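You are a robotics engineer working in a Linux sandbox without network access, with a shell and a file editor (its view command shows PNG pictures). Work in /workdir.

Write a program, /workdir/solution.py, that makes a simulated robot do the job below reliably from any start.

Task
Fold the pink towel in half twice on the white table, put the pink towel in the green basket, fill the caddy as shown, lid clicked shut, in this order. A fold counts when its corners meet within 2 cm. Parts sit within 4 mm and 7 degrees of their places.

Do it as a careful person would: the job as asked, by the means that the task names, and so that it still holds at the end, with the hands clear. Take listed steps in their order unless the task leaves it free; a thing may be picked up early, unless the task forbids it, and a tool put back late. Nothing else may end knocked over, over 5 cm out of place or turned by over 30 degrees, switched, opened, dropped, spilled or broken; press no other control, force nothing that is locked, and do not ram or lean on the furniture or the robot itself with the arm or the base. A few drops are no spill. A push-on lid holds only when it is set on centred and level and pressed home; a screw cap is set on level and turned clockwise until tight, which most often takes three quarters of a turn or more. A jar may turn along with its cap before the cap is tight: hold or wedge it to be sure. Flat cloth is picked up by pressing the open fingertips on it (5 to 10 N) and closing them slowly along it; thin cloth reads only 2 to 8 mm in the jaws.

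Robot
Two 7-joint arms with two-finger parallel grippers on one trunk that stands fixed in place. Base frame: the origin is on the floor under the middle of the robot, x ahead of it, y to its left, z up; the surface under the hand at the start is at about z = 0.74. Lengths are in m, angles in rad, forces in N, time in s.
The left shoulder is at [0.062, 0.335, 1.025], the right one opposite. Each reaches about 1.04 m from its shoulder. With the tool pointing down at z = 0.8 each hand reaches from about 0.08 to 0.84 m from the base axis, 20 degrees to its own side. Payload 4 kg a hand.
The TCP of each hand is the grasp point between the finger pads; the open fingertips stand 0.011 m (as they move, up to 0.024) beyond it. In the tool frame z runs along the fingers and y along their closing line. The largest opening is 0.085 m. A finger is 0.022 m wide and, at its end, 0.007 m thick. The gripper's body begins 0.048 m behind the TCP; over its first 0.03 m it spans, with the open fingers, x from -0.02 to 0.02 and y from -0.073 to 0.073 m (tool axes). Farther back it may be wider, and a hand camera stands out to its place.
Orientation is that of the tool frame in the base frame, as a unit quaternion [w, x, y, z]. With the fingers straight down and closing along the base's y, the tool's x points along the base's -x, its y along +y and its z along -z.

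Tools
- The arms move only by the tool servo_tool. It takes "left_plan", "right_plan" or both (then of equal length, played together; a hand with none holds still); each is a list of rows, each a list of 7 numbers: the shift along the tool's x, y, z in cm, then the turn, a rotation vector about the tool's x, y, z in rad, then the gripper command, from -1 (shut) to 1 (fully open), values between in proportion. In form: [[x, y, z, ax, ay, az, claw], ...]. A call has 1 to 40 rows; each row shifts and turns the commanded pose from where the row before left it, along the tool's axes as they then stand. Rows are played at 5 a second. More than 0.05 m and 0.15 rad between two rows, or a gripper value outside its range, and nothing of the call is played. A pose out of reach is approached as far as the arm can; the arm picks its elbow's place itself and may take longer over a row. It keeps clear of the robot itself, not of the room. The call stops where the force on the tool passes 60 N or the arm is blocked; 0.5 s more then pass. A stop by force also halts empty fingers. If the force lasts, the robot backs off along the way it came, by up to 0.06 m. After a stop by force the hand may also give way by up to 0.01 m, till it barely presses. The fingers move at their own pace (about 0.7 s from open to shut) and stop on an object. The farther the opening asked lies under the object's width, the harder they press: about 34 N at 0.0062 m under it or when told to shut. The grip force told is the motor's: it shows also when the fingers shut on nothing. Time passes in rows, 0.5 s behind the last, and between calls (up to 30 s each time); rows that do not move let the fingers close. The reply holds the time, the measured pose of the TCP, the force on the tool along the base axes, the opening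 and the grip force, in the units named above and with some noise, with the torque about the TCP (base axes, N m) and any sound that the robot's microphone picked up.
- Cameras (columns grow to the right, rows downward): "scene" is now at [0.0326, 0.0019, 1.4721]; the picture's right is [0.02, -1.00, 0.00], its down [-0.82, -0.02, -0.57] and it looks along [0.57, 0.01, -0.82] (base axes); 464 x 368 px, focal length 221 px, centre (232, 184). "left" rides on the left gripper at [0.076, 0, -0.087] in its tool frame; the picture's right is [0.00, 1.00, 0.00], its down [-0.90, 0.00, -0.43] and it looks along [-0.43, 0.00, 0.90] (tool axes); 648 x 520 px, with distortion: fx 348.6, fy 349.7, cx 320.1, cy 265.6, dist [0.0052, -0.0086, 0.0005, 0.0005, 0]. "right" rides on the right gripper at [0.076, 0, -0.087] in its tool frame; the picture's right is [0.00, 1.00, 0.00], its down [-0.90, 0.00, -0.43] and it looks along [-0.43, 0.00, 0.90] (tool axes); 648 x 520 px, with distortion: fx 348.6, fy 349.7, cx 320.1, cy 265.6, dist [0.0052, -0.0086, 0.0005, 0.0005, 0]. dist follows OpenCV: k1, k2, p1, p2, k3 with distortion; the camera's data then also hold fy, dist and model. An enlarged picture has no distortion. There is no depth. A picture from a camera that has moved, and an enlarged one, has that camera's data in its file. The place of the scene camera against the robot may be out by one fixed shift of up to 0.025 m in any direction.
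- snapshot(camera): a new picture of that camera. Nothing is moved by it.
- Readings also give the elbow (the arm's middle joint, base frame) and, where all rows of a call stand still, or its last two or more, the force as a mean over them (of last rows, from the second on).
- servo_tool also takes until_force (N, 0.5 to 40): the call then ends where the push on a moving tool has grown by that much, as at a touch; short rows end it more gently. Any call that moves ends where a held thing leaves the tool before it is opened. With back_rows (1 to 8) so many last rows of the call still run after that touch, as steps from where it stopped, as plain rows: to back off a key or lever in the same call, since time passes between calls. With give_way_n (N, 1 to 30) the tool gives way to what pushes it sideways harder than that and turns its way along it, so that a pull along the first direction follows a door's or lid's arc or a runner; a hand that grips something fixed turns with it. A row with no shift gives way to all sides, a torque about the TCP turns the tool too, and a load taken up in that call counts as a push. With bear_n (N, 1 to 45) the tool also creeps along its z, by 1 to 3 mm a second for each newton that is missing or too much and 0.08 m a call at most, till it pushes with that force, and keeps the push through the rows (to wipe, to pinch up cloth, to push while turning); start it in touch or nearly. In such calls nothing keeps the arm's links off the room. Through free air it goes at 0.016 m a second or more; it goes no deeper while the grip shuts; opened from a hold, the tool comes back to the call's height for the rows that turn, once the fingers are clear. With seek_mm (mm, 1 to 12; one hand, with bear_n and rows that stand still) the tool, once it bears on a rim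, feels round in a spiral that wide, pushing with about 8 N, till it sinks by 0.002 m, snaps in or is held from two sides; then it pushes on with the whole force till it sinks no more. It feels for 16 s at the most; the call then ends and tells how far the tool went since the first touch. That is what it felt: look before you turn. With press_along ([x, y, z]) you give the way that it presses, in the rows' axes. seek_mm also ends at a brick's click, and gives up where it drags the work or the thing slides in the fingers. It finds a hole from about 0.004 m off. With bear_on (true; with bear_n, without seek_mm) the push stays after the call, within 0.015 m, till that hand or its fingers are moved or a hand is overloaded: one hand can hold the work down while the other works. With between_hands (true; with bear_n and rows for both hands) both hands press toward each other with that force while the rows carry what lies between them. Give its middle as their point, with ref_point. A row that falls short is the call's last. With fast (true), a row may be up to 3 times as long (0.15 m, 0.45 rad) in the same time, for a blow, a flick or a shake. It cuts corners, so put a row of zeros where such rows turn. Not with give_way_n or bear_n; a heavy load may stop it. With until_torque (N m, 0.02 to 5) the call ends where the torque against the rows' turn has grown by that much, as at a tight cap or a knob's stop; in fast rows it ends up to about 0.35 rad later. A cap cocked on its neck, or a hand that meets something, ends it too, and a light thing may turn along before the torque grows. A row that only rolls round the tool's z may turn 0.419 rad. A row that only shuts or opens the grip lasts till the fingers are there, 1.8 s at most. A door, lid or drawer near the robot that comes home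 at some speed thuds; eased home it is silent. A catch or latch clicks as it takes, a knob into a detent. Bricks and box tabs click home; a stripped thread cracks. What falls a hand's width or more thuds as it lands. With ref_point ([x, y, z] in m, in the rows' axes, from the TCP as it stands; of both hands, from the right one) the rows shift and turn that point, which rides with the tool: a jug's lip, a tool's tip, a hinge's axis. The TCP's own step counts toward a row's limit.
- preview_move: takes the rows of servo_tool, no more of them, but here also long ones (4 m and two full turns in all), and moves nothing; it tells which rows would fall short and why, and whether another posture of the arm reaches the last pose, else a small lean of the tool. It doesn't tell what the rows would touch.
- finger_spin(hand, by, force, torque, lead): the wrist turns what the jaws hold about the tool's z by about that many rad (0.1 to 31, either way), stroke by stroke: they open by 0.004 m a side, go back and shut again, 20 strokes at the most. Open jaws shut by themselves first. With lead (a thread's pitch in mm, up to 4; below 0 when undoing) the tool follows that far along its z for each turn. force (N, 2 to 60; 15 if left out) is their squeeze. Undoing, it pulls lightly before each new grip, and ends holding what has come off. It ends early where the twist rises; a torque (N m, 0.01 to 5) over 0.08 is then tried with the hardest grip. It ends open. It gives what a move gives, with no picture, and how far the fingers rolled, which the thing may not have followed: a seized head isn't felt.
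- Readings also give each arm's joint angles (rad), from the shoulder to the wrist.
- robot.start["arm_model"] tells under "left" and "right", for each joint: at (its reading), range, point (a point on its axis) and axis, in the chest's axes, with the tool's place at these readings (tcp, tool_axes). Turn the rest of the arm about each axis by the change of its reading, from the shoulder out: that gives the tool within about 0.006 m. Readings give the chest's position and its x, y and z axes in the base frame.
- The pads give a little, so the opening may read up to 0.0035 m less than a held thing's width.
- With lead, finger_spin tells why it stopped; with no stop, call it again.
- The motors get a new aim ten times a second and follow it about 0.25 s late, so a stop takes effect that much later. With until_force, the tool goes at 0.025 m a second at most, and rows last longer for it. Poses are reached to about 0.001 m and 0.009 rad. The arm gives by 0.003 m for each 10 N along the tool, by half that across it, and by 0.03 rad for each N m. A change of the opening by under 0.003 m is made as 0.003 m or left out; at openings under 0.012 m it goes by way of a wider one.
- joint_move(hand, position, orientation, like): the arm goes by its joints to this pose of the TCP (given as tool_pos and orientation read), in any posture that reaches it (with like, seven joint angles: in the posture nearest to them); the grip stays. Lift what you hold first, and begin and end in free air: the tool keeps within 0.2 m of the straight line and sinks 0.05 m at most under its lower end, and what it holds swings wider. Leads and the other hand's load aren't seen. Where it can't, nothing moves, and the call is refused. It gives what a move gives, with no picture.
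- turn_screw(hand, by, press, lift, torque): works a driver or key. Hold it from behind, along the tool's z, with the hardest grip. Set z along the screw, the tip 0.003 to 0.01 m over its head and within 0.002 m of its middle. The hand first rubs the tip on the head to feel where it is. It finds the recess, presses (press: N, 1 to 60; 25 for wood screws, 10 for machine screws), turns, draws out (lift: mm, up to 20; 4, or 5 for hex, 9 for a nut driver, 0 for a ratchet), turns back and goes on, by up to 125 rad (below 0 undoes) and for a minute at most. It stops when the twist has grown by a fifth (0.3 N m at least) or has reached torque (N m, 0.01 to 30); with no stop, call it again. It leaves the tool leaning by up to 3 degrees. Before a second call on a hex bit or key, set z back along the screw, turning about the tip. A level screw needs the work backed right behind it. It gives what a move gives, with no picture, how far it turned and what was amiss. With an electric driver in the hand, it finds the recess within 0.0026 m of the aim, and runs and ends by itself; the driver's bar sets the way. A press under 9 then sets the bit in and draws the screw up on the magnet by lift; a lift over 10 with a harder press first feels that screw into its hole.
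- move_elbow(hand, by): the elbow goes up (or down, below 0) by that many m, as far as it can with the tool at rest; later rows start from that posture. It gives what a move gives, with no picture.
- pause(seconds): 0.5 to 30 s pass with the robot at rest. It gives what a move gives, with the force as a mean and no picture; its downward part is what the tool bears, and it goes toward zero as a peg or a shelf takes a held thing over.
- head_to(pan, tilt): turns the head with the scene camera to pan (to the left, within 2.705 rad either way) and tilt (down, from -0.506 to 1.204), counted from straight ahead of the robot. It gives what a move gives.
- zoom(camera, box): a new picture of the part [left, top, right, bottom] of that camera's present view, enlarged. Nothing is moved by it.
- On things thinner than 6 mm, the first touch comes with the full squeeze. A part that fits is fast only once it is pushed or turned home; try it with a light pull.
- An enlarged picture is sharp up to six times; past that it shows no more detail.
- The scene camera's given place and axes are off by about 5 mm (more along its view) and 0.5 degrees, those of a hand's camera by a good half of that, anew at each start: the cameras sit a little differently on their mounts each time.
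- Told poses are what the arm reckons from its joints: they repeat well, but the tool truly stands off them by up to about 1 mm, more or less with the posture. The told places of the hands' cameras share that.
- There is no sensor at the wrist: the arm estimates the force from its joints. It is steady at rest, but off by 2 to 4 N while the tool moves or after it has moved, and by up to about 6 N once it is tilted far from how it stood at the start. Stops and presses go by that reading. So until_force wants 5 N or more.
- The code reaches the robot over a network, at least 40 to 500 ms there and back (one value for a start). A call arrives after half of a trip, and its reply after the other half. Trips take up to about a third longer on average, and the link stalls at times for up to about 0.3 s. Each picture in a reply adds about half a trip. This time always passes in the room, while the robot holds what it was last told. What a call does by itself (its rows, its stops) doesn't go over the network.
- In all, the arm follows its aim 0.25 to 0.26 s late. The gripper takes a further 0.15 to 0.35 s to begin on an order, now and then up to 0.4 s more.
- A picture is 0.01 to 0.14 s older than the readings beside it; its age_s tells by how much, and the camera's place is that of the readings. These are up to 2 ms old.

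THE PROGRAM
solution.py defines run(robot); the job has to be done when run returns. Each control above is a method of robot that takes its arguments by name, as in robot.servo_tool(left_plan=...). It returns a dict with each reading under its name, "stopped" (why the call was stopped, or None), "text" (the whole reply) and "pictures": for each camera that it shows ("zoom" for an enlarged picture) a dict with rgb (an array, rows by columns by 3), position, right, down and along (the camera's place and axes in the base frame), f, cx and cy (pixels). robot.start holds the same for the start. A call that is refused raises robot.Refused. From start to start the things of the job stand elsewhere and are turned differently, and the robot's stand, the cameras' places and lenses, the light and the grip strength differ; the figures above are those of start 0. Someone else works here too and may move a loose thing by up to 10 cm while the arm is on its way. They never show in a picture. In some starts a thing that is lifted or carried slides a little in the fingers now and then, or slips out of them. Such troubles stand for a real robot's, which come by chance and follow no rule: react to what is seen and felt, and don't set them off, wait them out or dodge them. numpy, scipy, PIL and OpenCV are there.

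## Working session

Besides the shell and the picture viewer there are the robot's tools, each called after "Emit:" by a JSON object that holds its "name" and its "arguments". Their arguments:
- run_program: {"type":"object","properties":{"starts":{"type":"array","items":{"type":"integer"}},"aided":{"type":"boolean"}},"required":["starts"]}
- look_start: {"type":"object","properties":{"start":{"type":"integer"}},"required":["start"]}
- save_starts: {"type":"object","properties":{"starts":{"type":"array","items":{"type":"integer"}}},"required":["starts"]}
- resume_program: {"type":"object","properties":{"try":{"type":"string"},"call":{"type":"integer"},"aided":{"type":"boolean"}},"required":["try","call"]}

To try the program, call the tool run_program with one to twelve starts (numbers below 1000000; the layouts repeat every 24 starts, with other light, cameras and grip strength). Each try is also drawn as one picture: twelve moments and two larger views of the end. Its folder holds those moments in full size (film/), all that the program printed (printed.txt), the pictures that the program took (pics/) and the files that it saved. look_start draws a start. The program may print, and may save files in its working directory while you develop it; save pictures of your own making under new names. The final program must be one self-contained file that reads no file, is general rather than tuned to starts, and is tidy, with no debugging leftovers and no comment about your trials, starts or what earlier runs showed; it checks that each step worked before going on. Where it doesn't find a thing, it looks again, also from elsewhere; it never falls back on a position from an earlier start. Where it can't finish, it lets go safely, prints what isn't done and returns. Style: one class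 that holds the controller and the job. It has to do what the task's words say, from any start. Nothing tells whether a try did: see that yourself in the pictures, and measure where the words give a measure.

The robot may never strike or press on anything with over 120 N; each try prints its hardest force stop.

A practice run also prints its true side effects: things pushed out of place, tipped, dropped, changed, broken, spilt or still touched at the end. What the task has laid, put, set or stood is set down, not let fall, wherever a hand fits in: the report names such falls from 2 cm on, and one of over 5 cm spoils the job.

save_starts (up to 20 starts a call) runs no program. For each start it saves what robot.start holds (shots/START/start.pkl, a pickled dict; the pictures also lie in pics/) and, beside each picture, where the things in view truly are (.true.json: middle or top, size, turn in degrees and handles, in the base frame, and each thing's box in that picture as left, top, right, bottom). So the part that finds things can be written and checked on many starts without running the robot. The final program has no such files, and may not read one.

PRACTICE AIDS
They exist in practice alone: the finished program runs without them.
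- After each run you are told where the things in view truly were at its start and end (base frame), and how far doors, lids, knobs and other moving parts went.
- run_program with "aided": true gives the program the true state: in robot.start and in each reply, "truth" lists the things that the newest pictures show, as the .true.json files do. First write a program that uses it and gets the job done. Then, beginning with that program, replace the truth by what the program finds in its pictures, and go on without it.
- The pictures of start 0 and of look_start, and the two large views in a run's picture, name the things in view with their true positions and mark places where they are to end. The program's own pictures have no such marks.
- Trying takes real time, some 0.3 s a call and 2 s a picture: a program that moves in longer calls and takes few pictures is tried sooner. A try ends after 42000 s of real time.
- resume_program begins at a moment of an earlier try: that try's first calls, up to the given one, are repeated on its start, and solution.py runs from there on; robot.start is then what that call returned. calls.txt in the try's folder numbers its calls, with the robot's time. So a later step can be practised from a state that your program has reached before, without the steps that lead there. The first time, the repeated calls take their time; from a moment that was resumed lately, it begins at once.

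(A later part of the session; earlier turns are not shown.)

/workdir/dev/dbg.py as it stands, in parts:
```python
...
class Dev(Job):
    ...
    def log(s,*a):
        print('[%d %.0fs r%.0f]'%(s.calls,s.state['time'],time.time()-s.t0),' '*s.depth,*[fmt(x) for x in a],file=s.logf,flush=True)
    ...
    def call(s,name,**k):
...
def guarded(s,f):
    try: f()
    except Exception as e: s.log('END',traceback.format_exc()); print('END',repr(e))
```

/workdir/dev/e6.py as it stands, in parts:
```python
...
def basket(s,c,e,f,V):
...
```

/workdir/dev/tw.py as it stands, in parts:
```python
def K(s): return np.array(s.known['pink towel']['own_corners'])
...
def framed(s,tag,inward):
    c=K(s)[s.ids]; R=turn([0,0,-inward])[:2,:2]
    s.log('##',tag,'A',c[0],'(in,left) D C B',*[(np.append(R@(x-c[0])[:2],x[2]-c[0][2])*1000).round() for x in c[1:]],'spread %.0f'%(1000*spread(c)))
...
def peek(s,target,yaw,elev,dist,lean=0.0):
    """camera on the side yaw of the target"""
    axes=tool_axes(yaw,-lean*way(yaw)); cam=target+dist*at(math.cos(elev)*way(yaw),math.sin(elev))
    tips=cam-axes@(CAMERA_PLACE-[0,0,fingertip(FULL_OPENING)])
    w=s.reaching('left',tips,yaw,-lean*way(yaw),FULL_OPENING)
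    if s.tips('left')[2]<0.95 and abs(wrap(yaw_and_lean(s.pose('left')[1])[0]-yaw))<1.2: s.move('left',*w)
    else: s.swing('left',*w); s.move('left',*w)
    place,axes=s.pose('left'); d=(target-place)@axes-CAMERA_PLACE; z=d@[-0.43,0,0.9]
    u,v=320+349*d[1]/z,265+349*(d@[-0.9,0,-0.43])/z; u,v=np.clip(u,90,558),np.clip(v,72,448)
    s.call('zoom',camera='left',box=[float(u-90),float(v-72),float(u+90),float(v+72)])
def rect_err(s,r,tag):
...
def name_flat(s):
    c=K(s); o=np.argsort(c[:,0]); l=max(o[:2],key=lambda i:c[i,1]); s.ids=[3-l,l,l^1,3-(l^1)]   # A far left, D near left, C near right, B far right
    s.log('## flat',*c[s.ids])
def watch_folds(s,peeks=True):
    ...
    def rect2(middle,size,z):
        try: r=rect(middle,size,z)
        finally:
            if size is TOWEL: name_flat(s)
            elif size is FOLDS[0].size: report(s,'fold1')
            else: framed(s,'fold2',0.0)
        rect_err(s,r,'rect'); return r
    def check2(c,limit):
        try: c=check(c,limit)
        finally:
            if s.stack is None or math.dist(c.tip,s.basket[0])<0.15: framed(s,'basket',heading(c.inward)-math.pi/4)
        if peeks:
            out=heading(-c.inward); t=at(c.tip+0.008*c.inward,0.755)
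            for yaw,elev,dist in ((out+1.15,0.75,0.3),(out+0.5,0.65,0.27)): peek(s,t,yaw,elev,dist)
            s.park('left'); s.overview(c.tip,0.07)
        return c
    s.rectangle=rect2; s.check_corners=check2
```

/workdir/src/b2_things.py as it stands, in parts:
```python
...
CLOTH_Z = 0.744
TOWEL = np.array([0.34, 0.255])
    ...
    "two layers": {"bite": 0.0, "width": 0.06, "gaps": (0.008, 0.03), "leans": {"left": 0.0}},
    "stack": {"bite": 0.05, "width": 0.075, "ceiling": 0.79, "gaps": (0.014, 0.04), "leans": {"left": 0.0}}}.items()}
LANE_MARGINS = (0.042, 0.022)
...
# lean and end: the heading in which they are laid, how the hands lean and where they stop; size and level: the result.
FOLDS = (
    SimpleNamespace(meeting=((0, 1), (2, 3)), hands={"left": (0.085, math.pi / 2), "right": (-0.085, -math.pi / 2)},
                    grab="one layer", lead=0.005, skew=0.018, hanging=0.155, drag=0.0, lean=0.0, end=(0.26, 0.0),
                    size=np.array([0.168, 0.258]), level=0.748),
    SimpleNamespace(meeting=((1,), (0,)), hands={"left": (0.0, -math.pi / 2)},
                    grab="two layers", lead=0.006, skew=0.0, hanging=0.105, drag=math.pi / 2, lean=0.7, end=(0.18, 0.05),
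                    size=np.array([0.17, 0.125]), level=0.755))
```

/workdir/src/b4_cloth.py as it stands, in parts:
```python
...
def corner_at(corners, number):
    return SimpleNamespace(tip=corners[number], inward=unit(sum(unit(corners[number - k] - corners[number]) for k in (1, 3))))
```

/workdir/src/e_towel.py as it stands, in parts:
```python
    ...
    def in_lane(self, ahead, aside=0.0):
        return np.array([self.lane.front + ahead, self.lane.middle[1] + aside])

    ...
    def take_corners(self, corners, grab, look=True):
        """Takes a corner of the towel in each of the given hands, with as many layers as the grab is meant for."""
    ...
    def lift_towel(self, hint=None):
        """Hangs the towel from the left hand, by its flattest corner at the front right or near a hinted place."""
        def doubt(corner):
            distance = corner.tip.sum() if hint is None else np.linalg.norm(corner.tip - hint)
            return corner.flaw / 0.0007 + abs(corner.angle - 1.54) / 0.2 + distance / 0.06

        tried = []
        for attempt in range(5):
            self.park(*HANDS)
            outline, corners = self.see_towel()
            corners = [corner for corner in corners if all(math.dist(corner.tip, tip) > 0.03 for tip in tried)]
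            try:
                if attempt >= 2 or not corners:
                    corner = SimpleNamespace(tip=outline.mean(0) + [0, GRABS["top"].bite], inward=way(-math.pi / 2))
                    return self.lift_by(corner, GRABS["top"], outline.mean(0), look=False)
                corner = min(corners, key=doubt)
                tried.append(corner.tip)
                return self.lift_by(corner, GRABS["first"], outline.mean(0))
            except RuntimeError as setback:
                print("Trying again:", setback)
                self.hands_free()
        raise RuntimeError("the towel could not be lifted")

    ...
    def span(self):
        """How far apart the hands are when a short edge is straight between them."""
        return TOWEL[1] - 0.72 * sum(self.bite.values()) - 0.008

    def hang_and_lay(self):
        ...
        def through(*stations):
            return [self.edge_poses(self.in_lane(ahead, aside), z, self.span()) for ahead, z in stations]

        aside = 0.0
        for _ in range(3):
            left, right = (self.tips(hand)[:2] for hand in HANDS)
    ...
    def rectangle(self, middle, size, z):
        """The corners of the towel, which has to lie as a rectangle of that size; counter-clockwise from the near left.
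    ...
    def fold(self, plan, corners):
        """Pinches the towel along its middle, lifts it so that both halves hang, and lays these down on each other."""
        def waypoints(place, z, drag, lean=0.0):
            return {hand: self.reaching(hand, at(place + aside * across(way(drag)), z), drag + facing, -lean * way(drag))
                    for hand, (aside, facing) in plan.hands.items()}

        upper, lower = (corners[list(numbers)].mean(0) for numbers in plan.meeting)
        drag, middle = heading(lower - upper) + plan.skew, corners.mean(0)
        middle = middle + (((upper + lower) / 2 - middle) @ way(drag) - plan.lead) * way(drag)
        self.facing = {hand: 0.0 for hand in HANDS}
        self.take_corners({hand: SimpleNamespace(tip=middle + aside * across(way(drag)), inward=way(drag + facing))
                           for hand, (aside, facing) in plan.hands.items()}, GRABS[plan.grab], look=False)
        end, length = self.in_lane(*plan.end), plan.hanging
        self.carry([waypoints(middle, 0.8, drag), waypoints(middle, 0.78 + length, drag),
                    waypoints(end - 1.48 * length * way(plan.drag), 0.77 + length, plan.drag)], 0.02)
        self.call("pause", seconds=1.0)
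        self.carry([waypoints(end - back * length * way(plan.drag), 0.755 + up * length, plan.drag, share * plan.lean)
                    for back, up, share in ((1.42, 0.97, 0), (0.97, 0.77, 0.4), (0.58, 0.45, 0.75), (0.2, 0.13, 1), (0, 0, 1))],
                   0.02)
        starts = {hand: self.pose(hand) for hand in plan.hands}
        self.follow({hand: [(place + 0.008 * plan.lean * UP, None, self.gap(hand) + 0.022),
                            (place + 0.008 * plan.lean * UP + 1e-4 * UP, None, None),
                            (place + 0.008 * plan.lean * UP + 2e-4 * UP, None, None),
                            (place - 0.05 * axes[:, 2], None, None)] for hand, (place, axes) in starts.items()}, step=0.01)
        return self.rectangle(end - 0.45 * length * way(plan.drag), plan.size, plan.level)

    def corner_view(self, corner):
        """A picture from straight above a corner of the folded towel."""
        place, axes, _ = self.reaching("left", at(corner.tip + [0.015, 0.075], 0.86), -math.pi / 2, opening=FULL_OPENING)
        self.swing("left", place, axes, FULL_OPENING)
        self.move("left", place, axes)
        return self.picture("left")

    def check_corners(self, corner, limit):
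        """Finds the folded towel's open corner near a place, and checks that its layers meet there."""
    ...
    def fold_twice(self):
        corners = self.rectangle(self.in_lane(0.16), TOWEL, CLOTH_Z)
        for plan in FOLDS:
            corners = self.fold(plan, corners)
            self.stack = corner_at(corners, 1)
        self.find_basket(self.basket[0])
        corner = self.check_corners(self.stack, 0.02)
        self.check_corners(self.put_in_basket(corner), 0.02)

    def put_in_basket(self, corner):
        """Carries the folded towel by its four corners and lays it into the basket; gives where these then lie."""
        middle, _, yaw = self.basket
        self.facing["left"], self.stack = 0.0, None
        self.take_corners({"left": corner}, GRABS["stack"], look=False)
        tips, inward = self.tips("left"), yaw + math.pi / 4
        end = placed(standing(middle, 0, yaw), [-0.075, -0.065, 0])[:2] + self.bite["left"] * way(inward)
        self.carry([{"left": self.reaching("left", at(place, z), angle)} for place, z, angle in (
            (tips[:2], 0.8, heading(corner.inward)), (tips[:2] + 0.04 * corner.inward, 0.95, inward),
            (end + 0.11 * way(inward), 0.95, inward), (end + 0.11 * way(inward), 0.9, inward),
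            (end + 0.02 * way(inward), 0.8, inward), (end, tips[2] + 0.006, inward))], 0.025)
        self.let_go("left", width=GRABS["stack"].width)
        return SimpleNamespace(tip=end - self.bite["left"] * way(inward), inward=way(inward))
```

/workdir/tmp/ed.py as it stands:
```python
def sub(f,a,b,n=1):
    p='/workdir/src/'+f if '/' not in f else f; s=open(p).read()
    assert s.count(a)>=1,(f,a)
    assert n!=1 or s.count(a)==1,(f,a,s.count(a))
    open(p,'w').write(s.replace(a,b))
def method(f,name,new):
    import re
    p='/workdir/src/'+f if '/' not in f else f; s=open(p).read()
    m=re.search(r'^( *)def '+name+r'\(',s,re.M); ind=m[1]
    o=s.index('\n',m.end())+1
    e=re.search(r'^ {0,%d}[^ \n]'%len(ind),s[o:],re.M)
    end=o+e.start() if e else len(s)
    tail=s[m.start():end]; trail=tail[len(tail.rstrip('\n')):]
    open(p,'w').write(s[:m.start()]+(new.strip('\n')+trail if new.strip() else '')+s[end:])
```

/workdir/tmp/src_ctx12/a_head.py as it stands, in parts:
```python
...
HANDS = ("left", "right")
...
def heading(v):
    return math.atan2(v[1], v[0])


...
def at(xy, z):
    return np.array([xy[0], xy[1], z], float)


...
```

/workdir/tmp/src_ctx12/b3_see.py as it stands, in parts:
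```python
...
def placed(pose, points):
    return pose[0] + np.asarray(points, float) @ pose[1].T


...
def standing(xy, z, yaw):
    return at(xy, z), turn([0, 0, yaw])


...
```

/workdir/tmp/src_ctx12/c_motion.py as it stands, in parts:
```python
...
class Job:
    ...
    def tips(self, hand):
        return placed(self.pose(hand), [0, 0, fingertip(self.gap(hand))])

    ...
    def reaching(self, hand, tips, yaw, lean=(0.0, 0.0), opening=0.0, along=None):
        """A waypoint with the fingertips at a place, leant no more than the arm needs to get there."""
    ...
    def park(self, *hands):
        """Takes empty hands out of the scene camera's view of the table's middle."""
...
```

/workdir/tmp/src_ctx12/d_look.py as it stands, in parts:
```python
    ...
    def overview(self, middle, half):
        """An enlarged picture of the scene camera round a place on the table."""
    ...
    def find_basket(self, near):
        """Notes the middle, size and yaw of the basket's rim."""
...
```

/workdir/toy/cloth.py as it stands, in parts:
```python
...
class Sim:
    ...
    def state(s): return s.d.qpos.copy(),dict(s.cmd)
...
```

View /workdir/tmp/m.png

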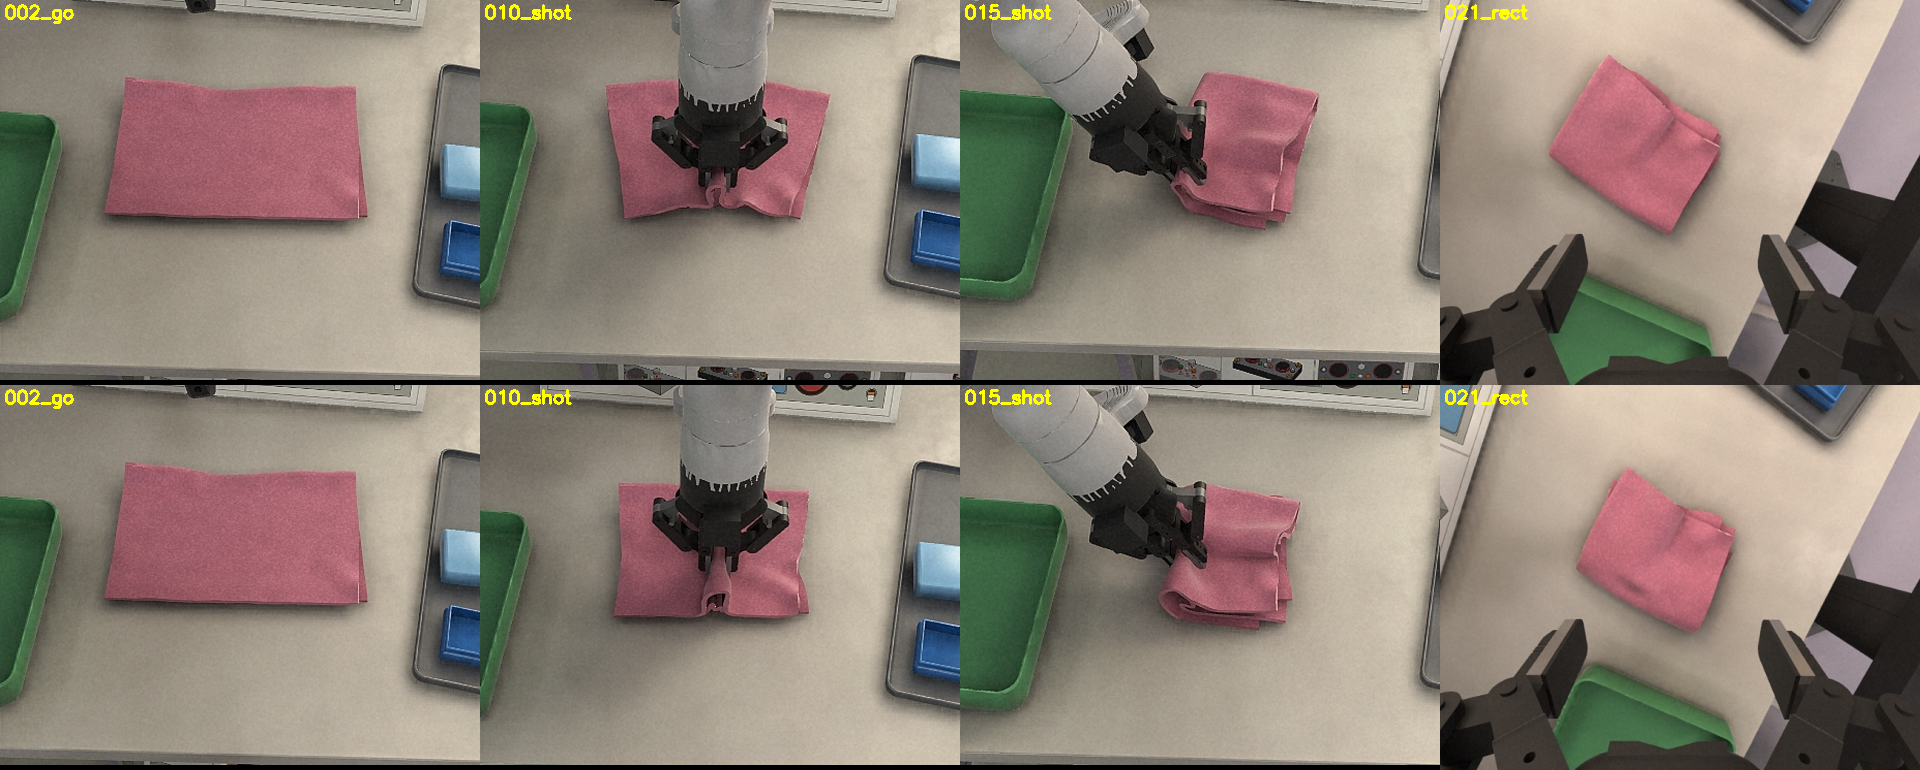

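```bash
cd /workdir; python3 - <<'E'
exec(open('tmp/ed.py').read())
f='src/b2_things.py'; t=open(f).read()
a=t.index('FOLDS = (')
t=t[:a]+'''FOLDS = (
    SimpleNamespace(meeting=((2, 3), (0, 1)), hands={"left": (-0.085, -math.pi / 2), "right": (0.085, math.pi / 2)},
                    grab="one layer", lead=-0.002, skew=-0.009, hanging=0.155, drag=math.pi, lean=0.4, end=(0.07, 0.0),
                    size=np.array([0.168, 0.258]), level=0.748),
    SimpleNamespace(meeting=((2,), (3,)), hands={"left": (-0.05, -math.pi / 2)},
                    grab="two layers", lead=0.009, skew=0.0, hanging=0.105, drag=math.pi / 2, lean=0.5, end=(0.125, 0.05),
                    size=np.array([0.17, 0.125]), level=0.755))


'''
open(f,'w').write(t)
open('src/b4_cloth.py','a').write('\n\n')
sub('b2_things.py','"bite": 0.05, "width": 0.075, "ceiling": 0.79, "gaps": (0.014, 0.04)','"bite": 0.055, "width": 0.078, "ceiling": 0.79, "gaps": (0.013, 0.04)')
sub('e_towel.py','self.in_lane(ahead, aside), z, self.span()) for ahead, z in stations]\n\n        aside = 0.0\n','self.in_lane(ahead), z, self.span()) for ahead, z in stations]\n\n')
sub('e_towel.py','corner_at(corners, 1)','corner_at(corners, 2)')
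sub('e_towel.py','corner.tip + [0.015, 0.075]','corner.tip + [0, 0.075]')
sub('e_towel.py','self.facing["left"], self.stack = 0.0, None','self.facing["left"], self.stack = math.pi, None')
sub('e_towel.py','yaw + math.pi / 4\n        end = placed(standing(middle, 0, yaw), [-0.075, -0.065, 0])','yaw + 0.75 * math.pi\n        end = placed(standing(middle, 0, yaw), [0.075, -0.06, 0])')
sub('e_towel.py','self.reaching("left", at(place, z), angle)} for place, z, angle in (\n            (tips[:2], 0.8','self.reaching("left", at(place, z), angle + math.pi)} for place, z, angle in (\n            (tips[:2], 0.8')
sub('e_towel.py','''            except RuntimeError as setback:
                print("Starting again''','''            except (RuntimeError, self.robot.Refused) as setback:
                print("Starting again''')
sub('e_towel.py','''        corners = self.rectangle(self.in_lane(0.16), TOWEL, CLOTH_Z)
''','''        corners = self.rectangle(self.in_lane(0.16), TOWEL, CLOTH_Z)
''')
f='dev/tw.py'
sub(f,"s.ids=[3-l,l,l^1,3-(l^1)]   # A far left, D near left, C near right, B far right","s.ids=[l,3-l,3-(l^1),l^1]   # A near left (inner), D far left (outer), C far right (outer), B near right")
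sub(f,"else: framed(s,'fold2',0.0)","else: framed(s,'fold2',heading(K(s)[s.ids].mean(0)[:2]-s.known['pink towel']['centre'][:2])*0)")
sub(f,"heading(K(s)[s.ids].mean(0)[:2]-s.known['pink towel']['centre'][:2])*0","0.0")
sub(f,"framed(s,'basket',heading(c.inward)-math.pi/4)","framed(s,'basket',heading(c.inward)-0.75*math.pi)")
sub(f,"""            for yaw,elev,dist in ((out+1.15,0.75,0.3),(out+0.5,0.65,0.27)): peek(s,t,yaw,elev,dist)
            s.park('left'); s.overview(c.tip,0.07)
""","""            peek(s,t,-math.pi/2,1.55,0.2)
            for yaw,elev,dist in ((out,0.85,0.2),(out+0.8,0.85,0.2)): peek(s,t,yaw,elev,dist,0.25)
""")
sub(f,"u,v=np.clip(u,90,558),np.clip(v,72,448)\n    s.call('zoom',camera='left',box=[float(u-90),float(v-72),float(u+90),float(v+72)])","u,v=np.clip(u,120,528),np.clip(v,96,424)\n    s.call('zoom',camera='left',box=[float(u-120),float(v-96),float(u+120),float(v+96)])")
sub(f,"if s.stack is None or math.dist(c.tip,s.basket[0])<0.15:","if c.tip[1]>s.lane.left:")
E
cat > dev/h11.py <<'E'
def run(robot):
    s=Dev(robot); s.log('layout',s.layout); watch_folds(s)
    again=s.hang_anew; opp=s.lift_towel; twice=s.fold_twice
    def timed(f):
        def g(*a,**k):
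            if s.state['time']>LIMIT: raise SystemError('enough')
            return f(*a,**k)
        return g
    def twice2():
        twice(); raise RuntimeError('next sample')
    s.hang_anew=timed(again); s.lift_towel=timed(opp); s.fold_twice=twice2
    guarded(s,s.work)
LIMIT=680
E
python3 - <<'E'
exec(open('/workdir/tmp/ed.py').read())
sub('e_towel.py','''        self.find_basket(self.basket[0])
        corner = self.check_corners(self.stack, 0.02)
''','''        corner = self.check_corners(self.stack, 0.02)
        self.find_basket(self.basket[0])
''')
E
dev/build.sh dev/tw.py dev/h11.py && python3 tmp/names.py; sed -n '/def fold_and_stow/,$p' src/e_towel.py; cat dev/tw.py | sed -n '/def peek/,$p'
```

```text
undefined set()
unknown attrs set()
unused {'RUN', 'state9', 'name_corners', 'TAG', 'on_plane', 'state0'} {'snap'}
    def fold_and_stow(self):
        """Folds the towel twice and lays it into the basket; after any setback it is hung up and spread out again."""
        self.lift_towel()
        self.move_caddy()
        unopened = 0
        for attempt in range(10):
            try:
                if attempt:
                    self.hang_anew()
                unopened += 1
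                self.spread_out(self.opposite_corner(other_end=unopened % 3 == 0))
                unopened = 0
                return self.fold_twice()
            except (RuntimeError, self.robot.Refused) as setback:
                print("Starting again with the towel:", setback)
        raise RuntimeError("the towel is not folded")

    def fold_twice(self):
        corners = self.rectangle(self.in_lane(0.16), TOWEL, CLOTH_Z)
        for plan in FOLDS:
            corners = self.fold(plan, corners)
            self.stack = corner_at(corners, 2)
        corner = self.check_corners(self.stack, 0.02)
        self.find_basket(self.basket[0])
        self.check_corners(self.put_in_basket(corner), 0.02)

    def put_in_basket(self, corner):
        """Carries the folded towel by its four corners and lays it into the basket; gives where these then lie."""
        middle, _, yaw = self.basket
        self.facing["left"], self.stack = math.pi, None
        self.take_corners({"left": corner}, GRABS["stack"], look=False)
        tips, inward = self.tips("left"), yaw + 0.75 * math.pi
        end = placed(standing(middle, 0, yaw), [0.075, -0.06, 0])[:2] + self.bite["left"] * way(inward)
        self.carry([{"left": self.reaching("left", at(place, z), angle + math.pi)} for place, z, angle in (
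            (tips[:2], 0.8, heading(corner.inward)), (tips[:2] + 0.04 * corner.inward, 0.95, inward),
            (end + 0.11 * way(inward), 0.95, inward), (end + 0.11 * way(inward), 0.9, inward),
            (end + 0.02 * way(inward), 0.8, inward), (end, tips[2] + 0.006, inward))], 0.025)
        self.let_go("left", width=GRABS["stack"].width)
        return SimpleNamespace(tip=end - self.bite["left"] * way(inward), inward=way(inward))
def peek(s,target,yaw,elev,dist,lean=0.0):
    """camera on the side yaw of the target"""
    axes=tool_axes(yaw,-lean*way(yaw)); cam=target+dist*at(math.cos(elev)*way(yaw),math.sin(elev))
    tips=cam-axes@(CAMERA_PLACE-[0,0,fingertip(FULL_OPENING)])
    w=s.reaching('left',tips,yaw,-lean*way(yaw),FULL_OPENING)
    if s.tips('left')[2]<0.95 and abs(wrap(yaw_and_lean(s.pose('left')[1])[0]-yaw))<1.2: s.move('left',*w)
    else: s.swing('left',*w); s.move('left',*w)
    place,axes=s.pose('left'); d=(target-place)@axes-CAMERA_PLACE; z=d@[-0.43,0,0.9]
    u,v=320+349*d[1]/z,265+349*(d@[-0.9,0,-0.43])/z; u,v=np.clip(u,120,528),np.clip(v,96,424)
    s.call('zoom',camera='left',box=[float(u-120),float(v-96),float(u+120),float(v+96)])
def rect_err(s,r,tag):
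    c=K(s); s.log('##',tag,'seen-true',*[((min(r,key=lambda p:math.dist(p,x[:2]))-x[:2])*1000).round() for x in c[s.ids]],'sides',(np.linalg.norm(r-np.roll(r,1,0),axis=1)*1000).round())
def name_flat(s):
    c=K(s); o=np.argsort(c[:,0]); l=max(o[:2],key=lambda i:c[i,1]); s.ids=[l,3-l,3-(l^1),l^1]   # A near left (inner), D far left (outer), C far right (outer), B near right
    s.log('## flat',*c[s.ids])
def watch_folds(s,peeks=True):
    rect,fold,check=s.rectangle,s.fold,s.check_corners
    def rect2(middle,size,z):
        try: r=rect(middle,size,z)
        finally:
            if size is TOWEL: name_flat(s)
            elif size is FOLDS[0].size: report(s,'fold1')
            else: framed(s,'fold2',0.0)
        rect_err(s,r,'rect'); return r
    def check2(c,limit):
        try: c=check(c,limit)
        finally:
            if c.tip[1]>s.lane.left: framed(s,'basket',heading(c.inward)-0.75*math.pi)
        if peeks:
            out=heading(-c.inward); t=at(c.tip+0.008*c.inward,0.755)
            peek(s,t,-math.pi/2,1.55,0.2)
            for yaw,elev,dist in ((out,0.85,0.2),(out+0.8,0.85,0.2)): peek(s,t,yaw,elev,dist,0.25)
        return c
    s.rectangle=rect2; s.check_corners=check2
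```

```bash
cd /workdir && python3 - <<'E'
exec(open('/workdir/tmp/ed.py').read())
sub('e_towel.py','''        self.facing = {hand: 0.0 for hand in HANDS}
        self.take_corners({hand: SimpleNamespace(tip=middle''','''        self.facing, self.stack = {hand: 0.0 for hand in HANDS}, None
        self.take_corners({hand: SimpleNamespace(tip=middle''')
E
dev/build.sh dev/tw.py dev/h11.py && python3 tmp/names.py
```

```text
undefined set()
unknown attrs set()
unused {'RUN', 'state9', 'on_plane', 'state0', 'TAG', 'name_corners'} {'snap'}
```

```bash
cd /workdir && ls && python3 tmp/names.py; wc -l solution.py src/*; cat dev/h11.py; cat dev/tw.py
```

```text
__pycache__
dev
pics
runs
shots
solution.py
src
start0
tmp
toy
undefined set()
unknown attrs set()
unused {'name_corners', 'TAG', 'on_plane', 'RUN', 'state9', 'state0'} {'snap'}
  1815 solution.py
    75 src/a_head.py
    38 src/b1_view.py
   127 src/b2_things.py
   300 src/b3_see.py
   115 src/b4_cloth.py
   182 src/c_motion.py
    92 src/d_look.py
   376 src/e_towel.py
   322 src/f_parts.py
    35 src/g_whole.py
     2 src/z_run.py
  3479 total
def run(robot):
    s=Dev(robot); s.log('layout',s.layout); watch_folds(s)
    again=s.hang_anew; opp=s.lift_towel; twice=s.fold_twice
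    def timed(f):
        def g(*a,**k):
            if s.state['time']>LIMIT: raise SystemError('enough')
            return f(*a,**k)
        return g
    def twice2():
        twice(); raise RuntimeError('next sample')
    s.hang_anew=timed(again); s.lift_towel=timed(opp); s.fold_twice=twice2
    guarded(s,s.work)
LIMIT=680
def K(s): return np.array(s.known['pink towel']['own_corners'])
def name_corners(s):
    c=K(s); o=np.argsort(-c[:,1]); l=sorted(o[:2],key=lambda i:c[i,2]); pair={0:1,1:0,2:3,3:2}
    s.ids=[l[0],l[1],pair[l[1]],pair[l[0]]]
def spread(c): return max(math.dist(a[:2],b[:2]) for a in c for b in c)
def report(s,tag):
    c=K(s)[s.ids]
    if tag=='fold1': s.log('##',tag,'D-A',((c[1]-c[0])*1000).round(),'C-B',((c[2]-c[3])*1000).round(),'AB %.0f'%(1000*math.dist(c[0],c[3])))
    else: s.log('##',tag,'A',c[0],'D C B',*[((x-c[0])*1000).round() for x in c[1:]],'spread %.0f'%(1000*spread(c)))
    return c
RUN=int(os.getcwd().split('/')[-1].split('_')[0]) if os.getcwd().split('/')[-1][:3].isdigit() else 0
def state9(s):
    s.lane=SimpleNamespace(left=.2035,right=-.205,front=.395,middle=np.array([.545,.0335])); s.basket=(np.array([.505,.336]),np.array([.218,.247]),.07); s.scene_shift=np.array([.003,.006])
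def framed(s,tag,inward):
    c=K(s)[s.ids]; R=turn([0,0,-inward])[:2,:2]
    s.log('##',tag,'A',c[0],'(in,left) D C B',*[(np.append(R@(x-c[0])[:2],x[2]-c[0][2])*1000).round() for x in c[1:]],'spread %.0f'%(1000*spread(c)))
def state0(s):
    s.lane=SimpleNamespace(left=.1814,right=-.1678,front=.3682,middle=np.array([.5182,-.0052])); s.basket=(np.array([.4766,.3131]),np.array([.2167,.2461]),-.083); s.scene_shift=np.array([-0.021,0.002])
    s.bite={h:0.016 for h in HANDS}
def peek(s,target,yaw,elev,dist,lean=0.0):
    """camera on the side yaw of the target"""
    axes=tool_axes(yaw,-lean*way(yaw)); cam=target+dist*at(math.cos(elev)*way(yaw),math.sin(elev))
    tips=cam-axes@(CAMERA_PLACE-[0,0,fingertip(FULL_OPENING)])
    w=s.reaching('left',tips,yaw,-lean*way(yaw),FULL_OPENING)
    if s.tips('left')[2]<0.95 and abs(wrap(yaw_and_lean(s.pose('left')[1])[0]-yaw))<1.2: s.move('left',*w)
    else: s.swing('left',*w); s.move('left',*w)
    place,axes=s.pose('left'); d=(target-place)@axes-CAMERA_PLACE; z=d@[-0.43,0,0.9]
    u,v=320+349*d[1]/z,265+349*(d@[-0.9,0,-0.43])/z; u,v=np.clip(u,120,528),np.clip(v,96,424)
    s.call('zoom',camera='left',box=[float(u-120),float(v-96),float(u+120),float(v+96)])
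def rect_err(s,r,tag):
    c=K(s); s.log('##',tag,'seen-true',*[((min(r,key=lambda p:math.dist(p,x[:2]))-x[:2])*1000).round() for x in c[s.ids]],'sides',(np.linalg.norm(r-np.roll(r,1,0),axis=1)*1000).round())
def name_flat(s):
    c=K(s); o=np.argsort(c[:,0]); l=max(o[:2],key=lambda i:c[i,1]); s.ids=[l,3-l,3-(l^1),l^1]   # A near left (inner), D far left (outer), C far right (outer), B near right
    s.log('## flat',*c[s.ids])
def watch_folds(s,peeks=True):
    rect,fold,check=s.rectangle,s.fold,s.check_corners
    def rect2(middle,size,z):
        try: r=rect(middle,size,z)
        finally:
            if size is TOWEL: name_flat(s)
            elif size is FOLDS[0].size: report(s,'fold1')
            else: framed(s,'fold2',0.0)
        rect_err(s,r,'rect'); return r
    def check2(c,limit):
        try: c=check(c,limit)
        finally:
            if c.tip[1]>s.lane.left: framed(s,'basket',heading(c.inward)-0.75*math.pi)
        if peeks:
            out=heading(-c.inward); t=at(c.tip+0.008*c.inward,0.755)
            peek(s,t,-math.pi/2,1.55,0.2)
            for yaw,elev,dist in ((out,0.85,0.2),(out+0.8,0.85,0.2)): peek(s,t,yaw,elev,dist,0.25)
        return c
    s.rectangle=rect2; s.check_corners=check2
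```

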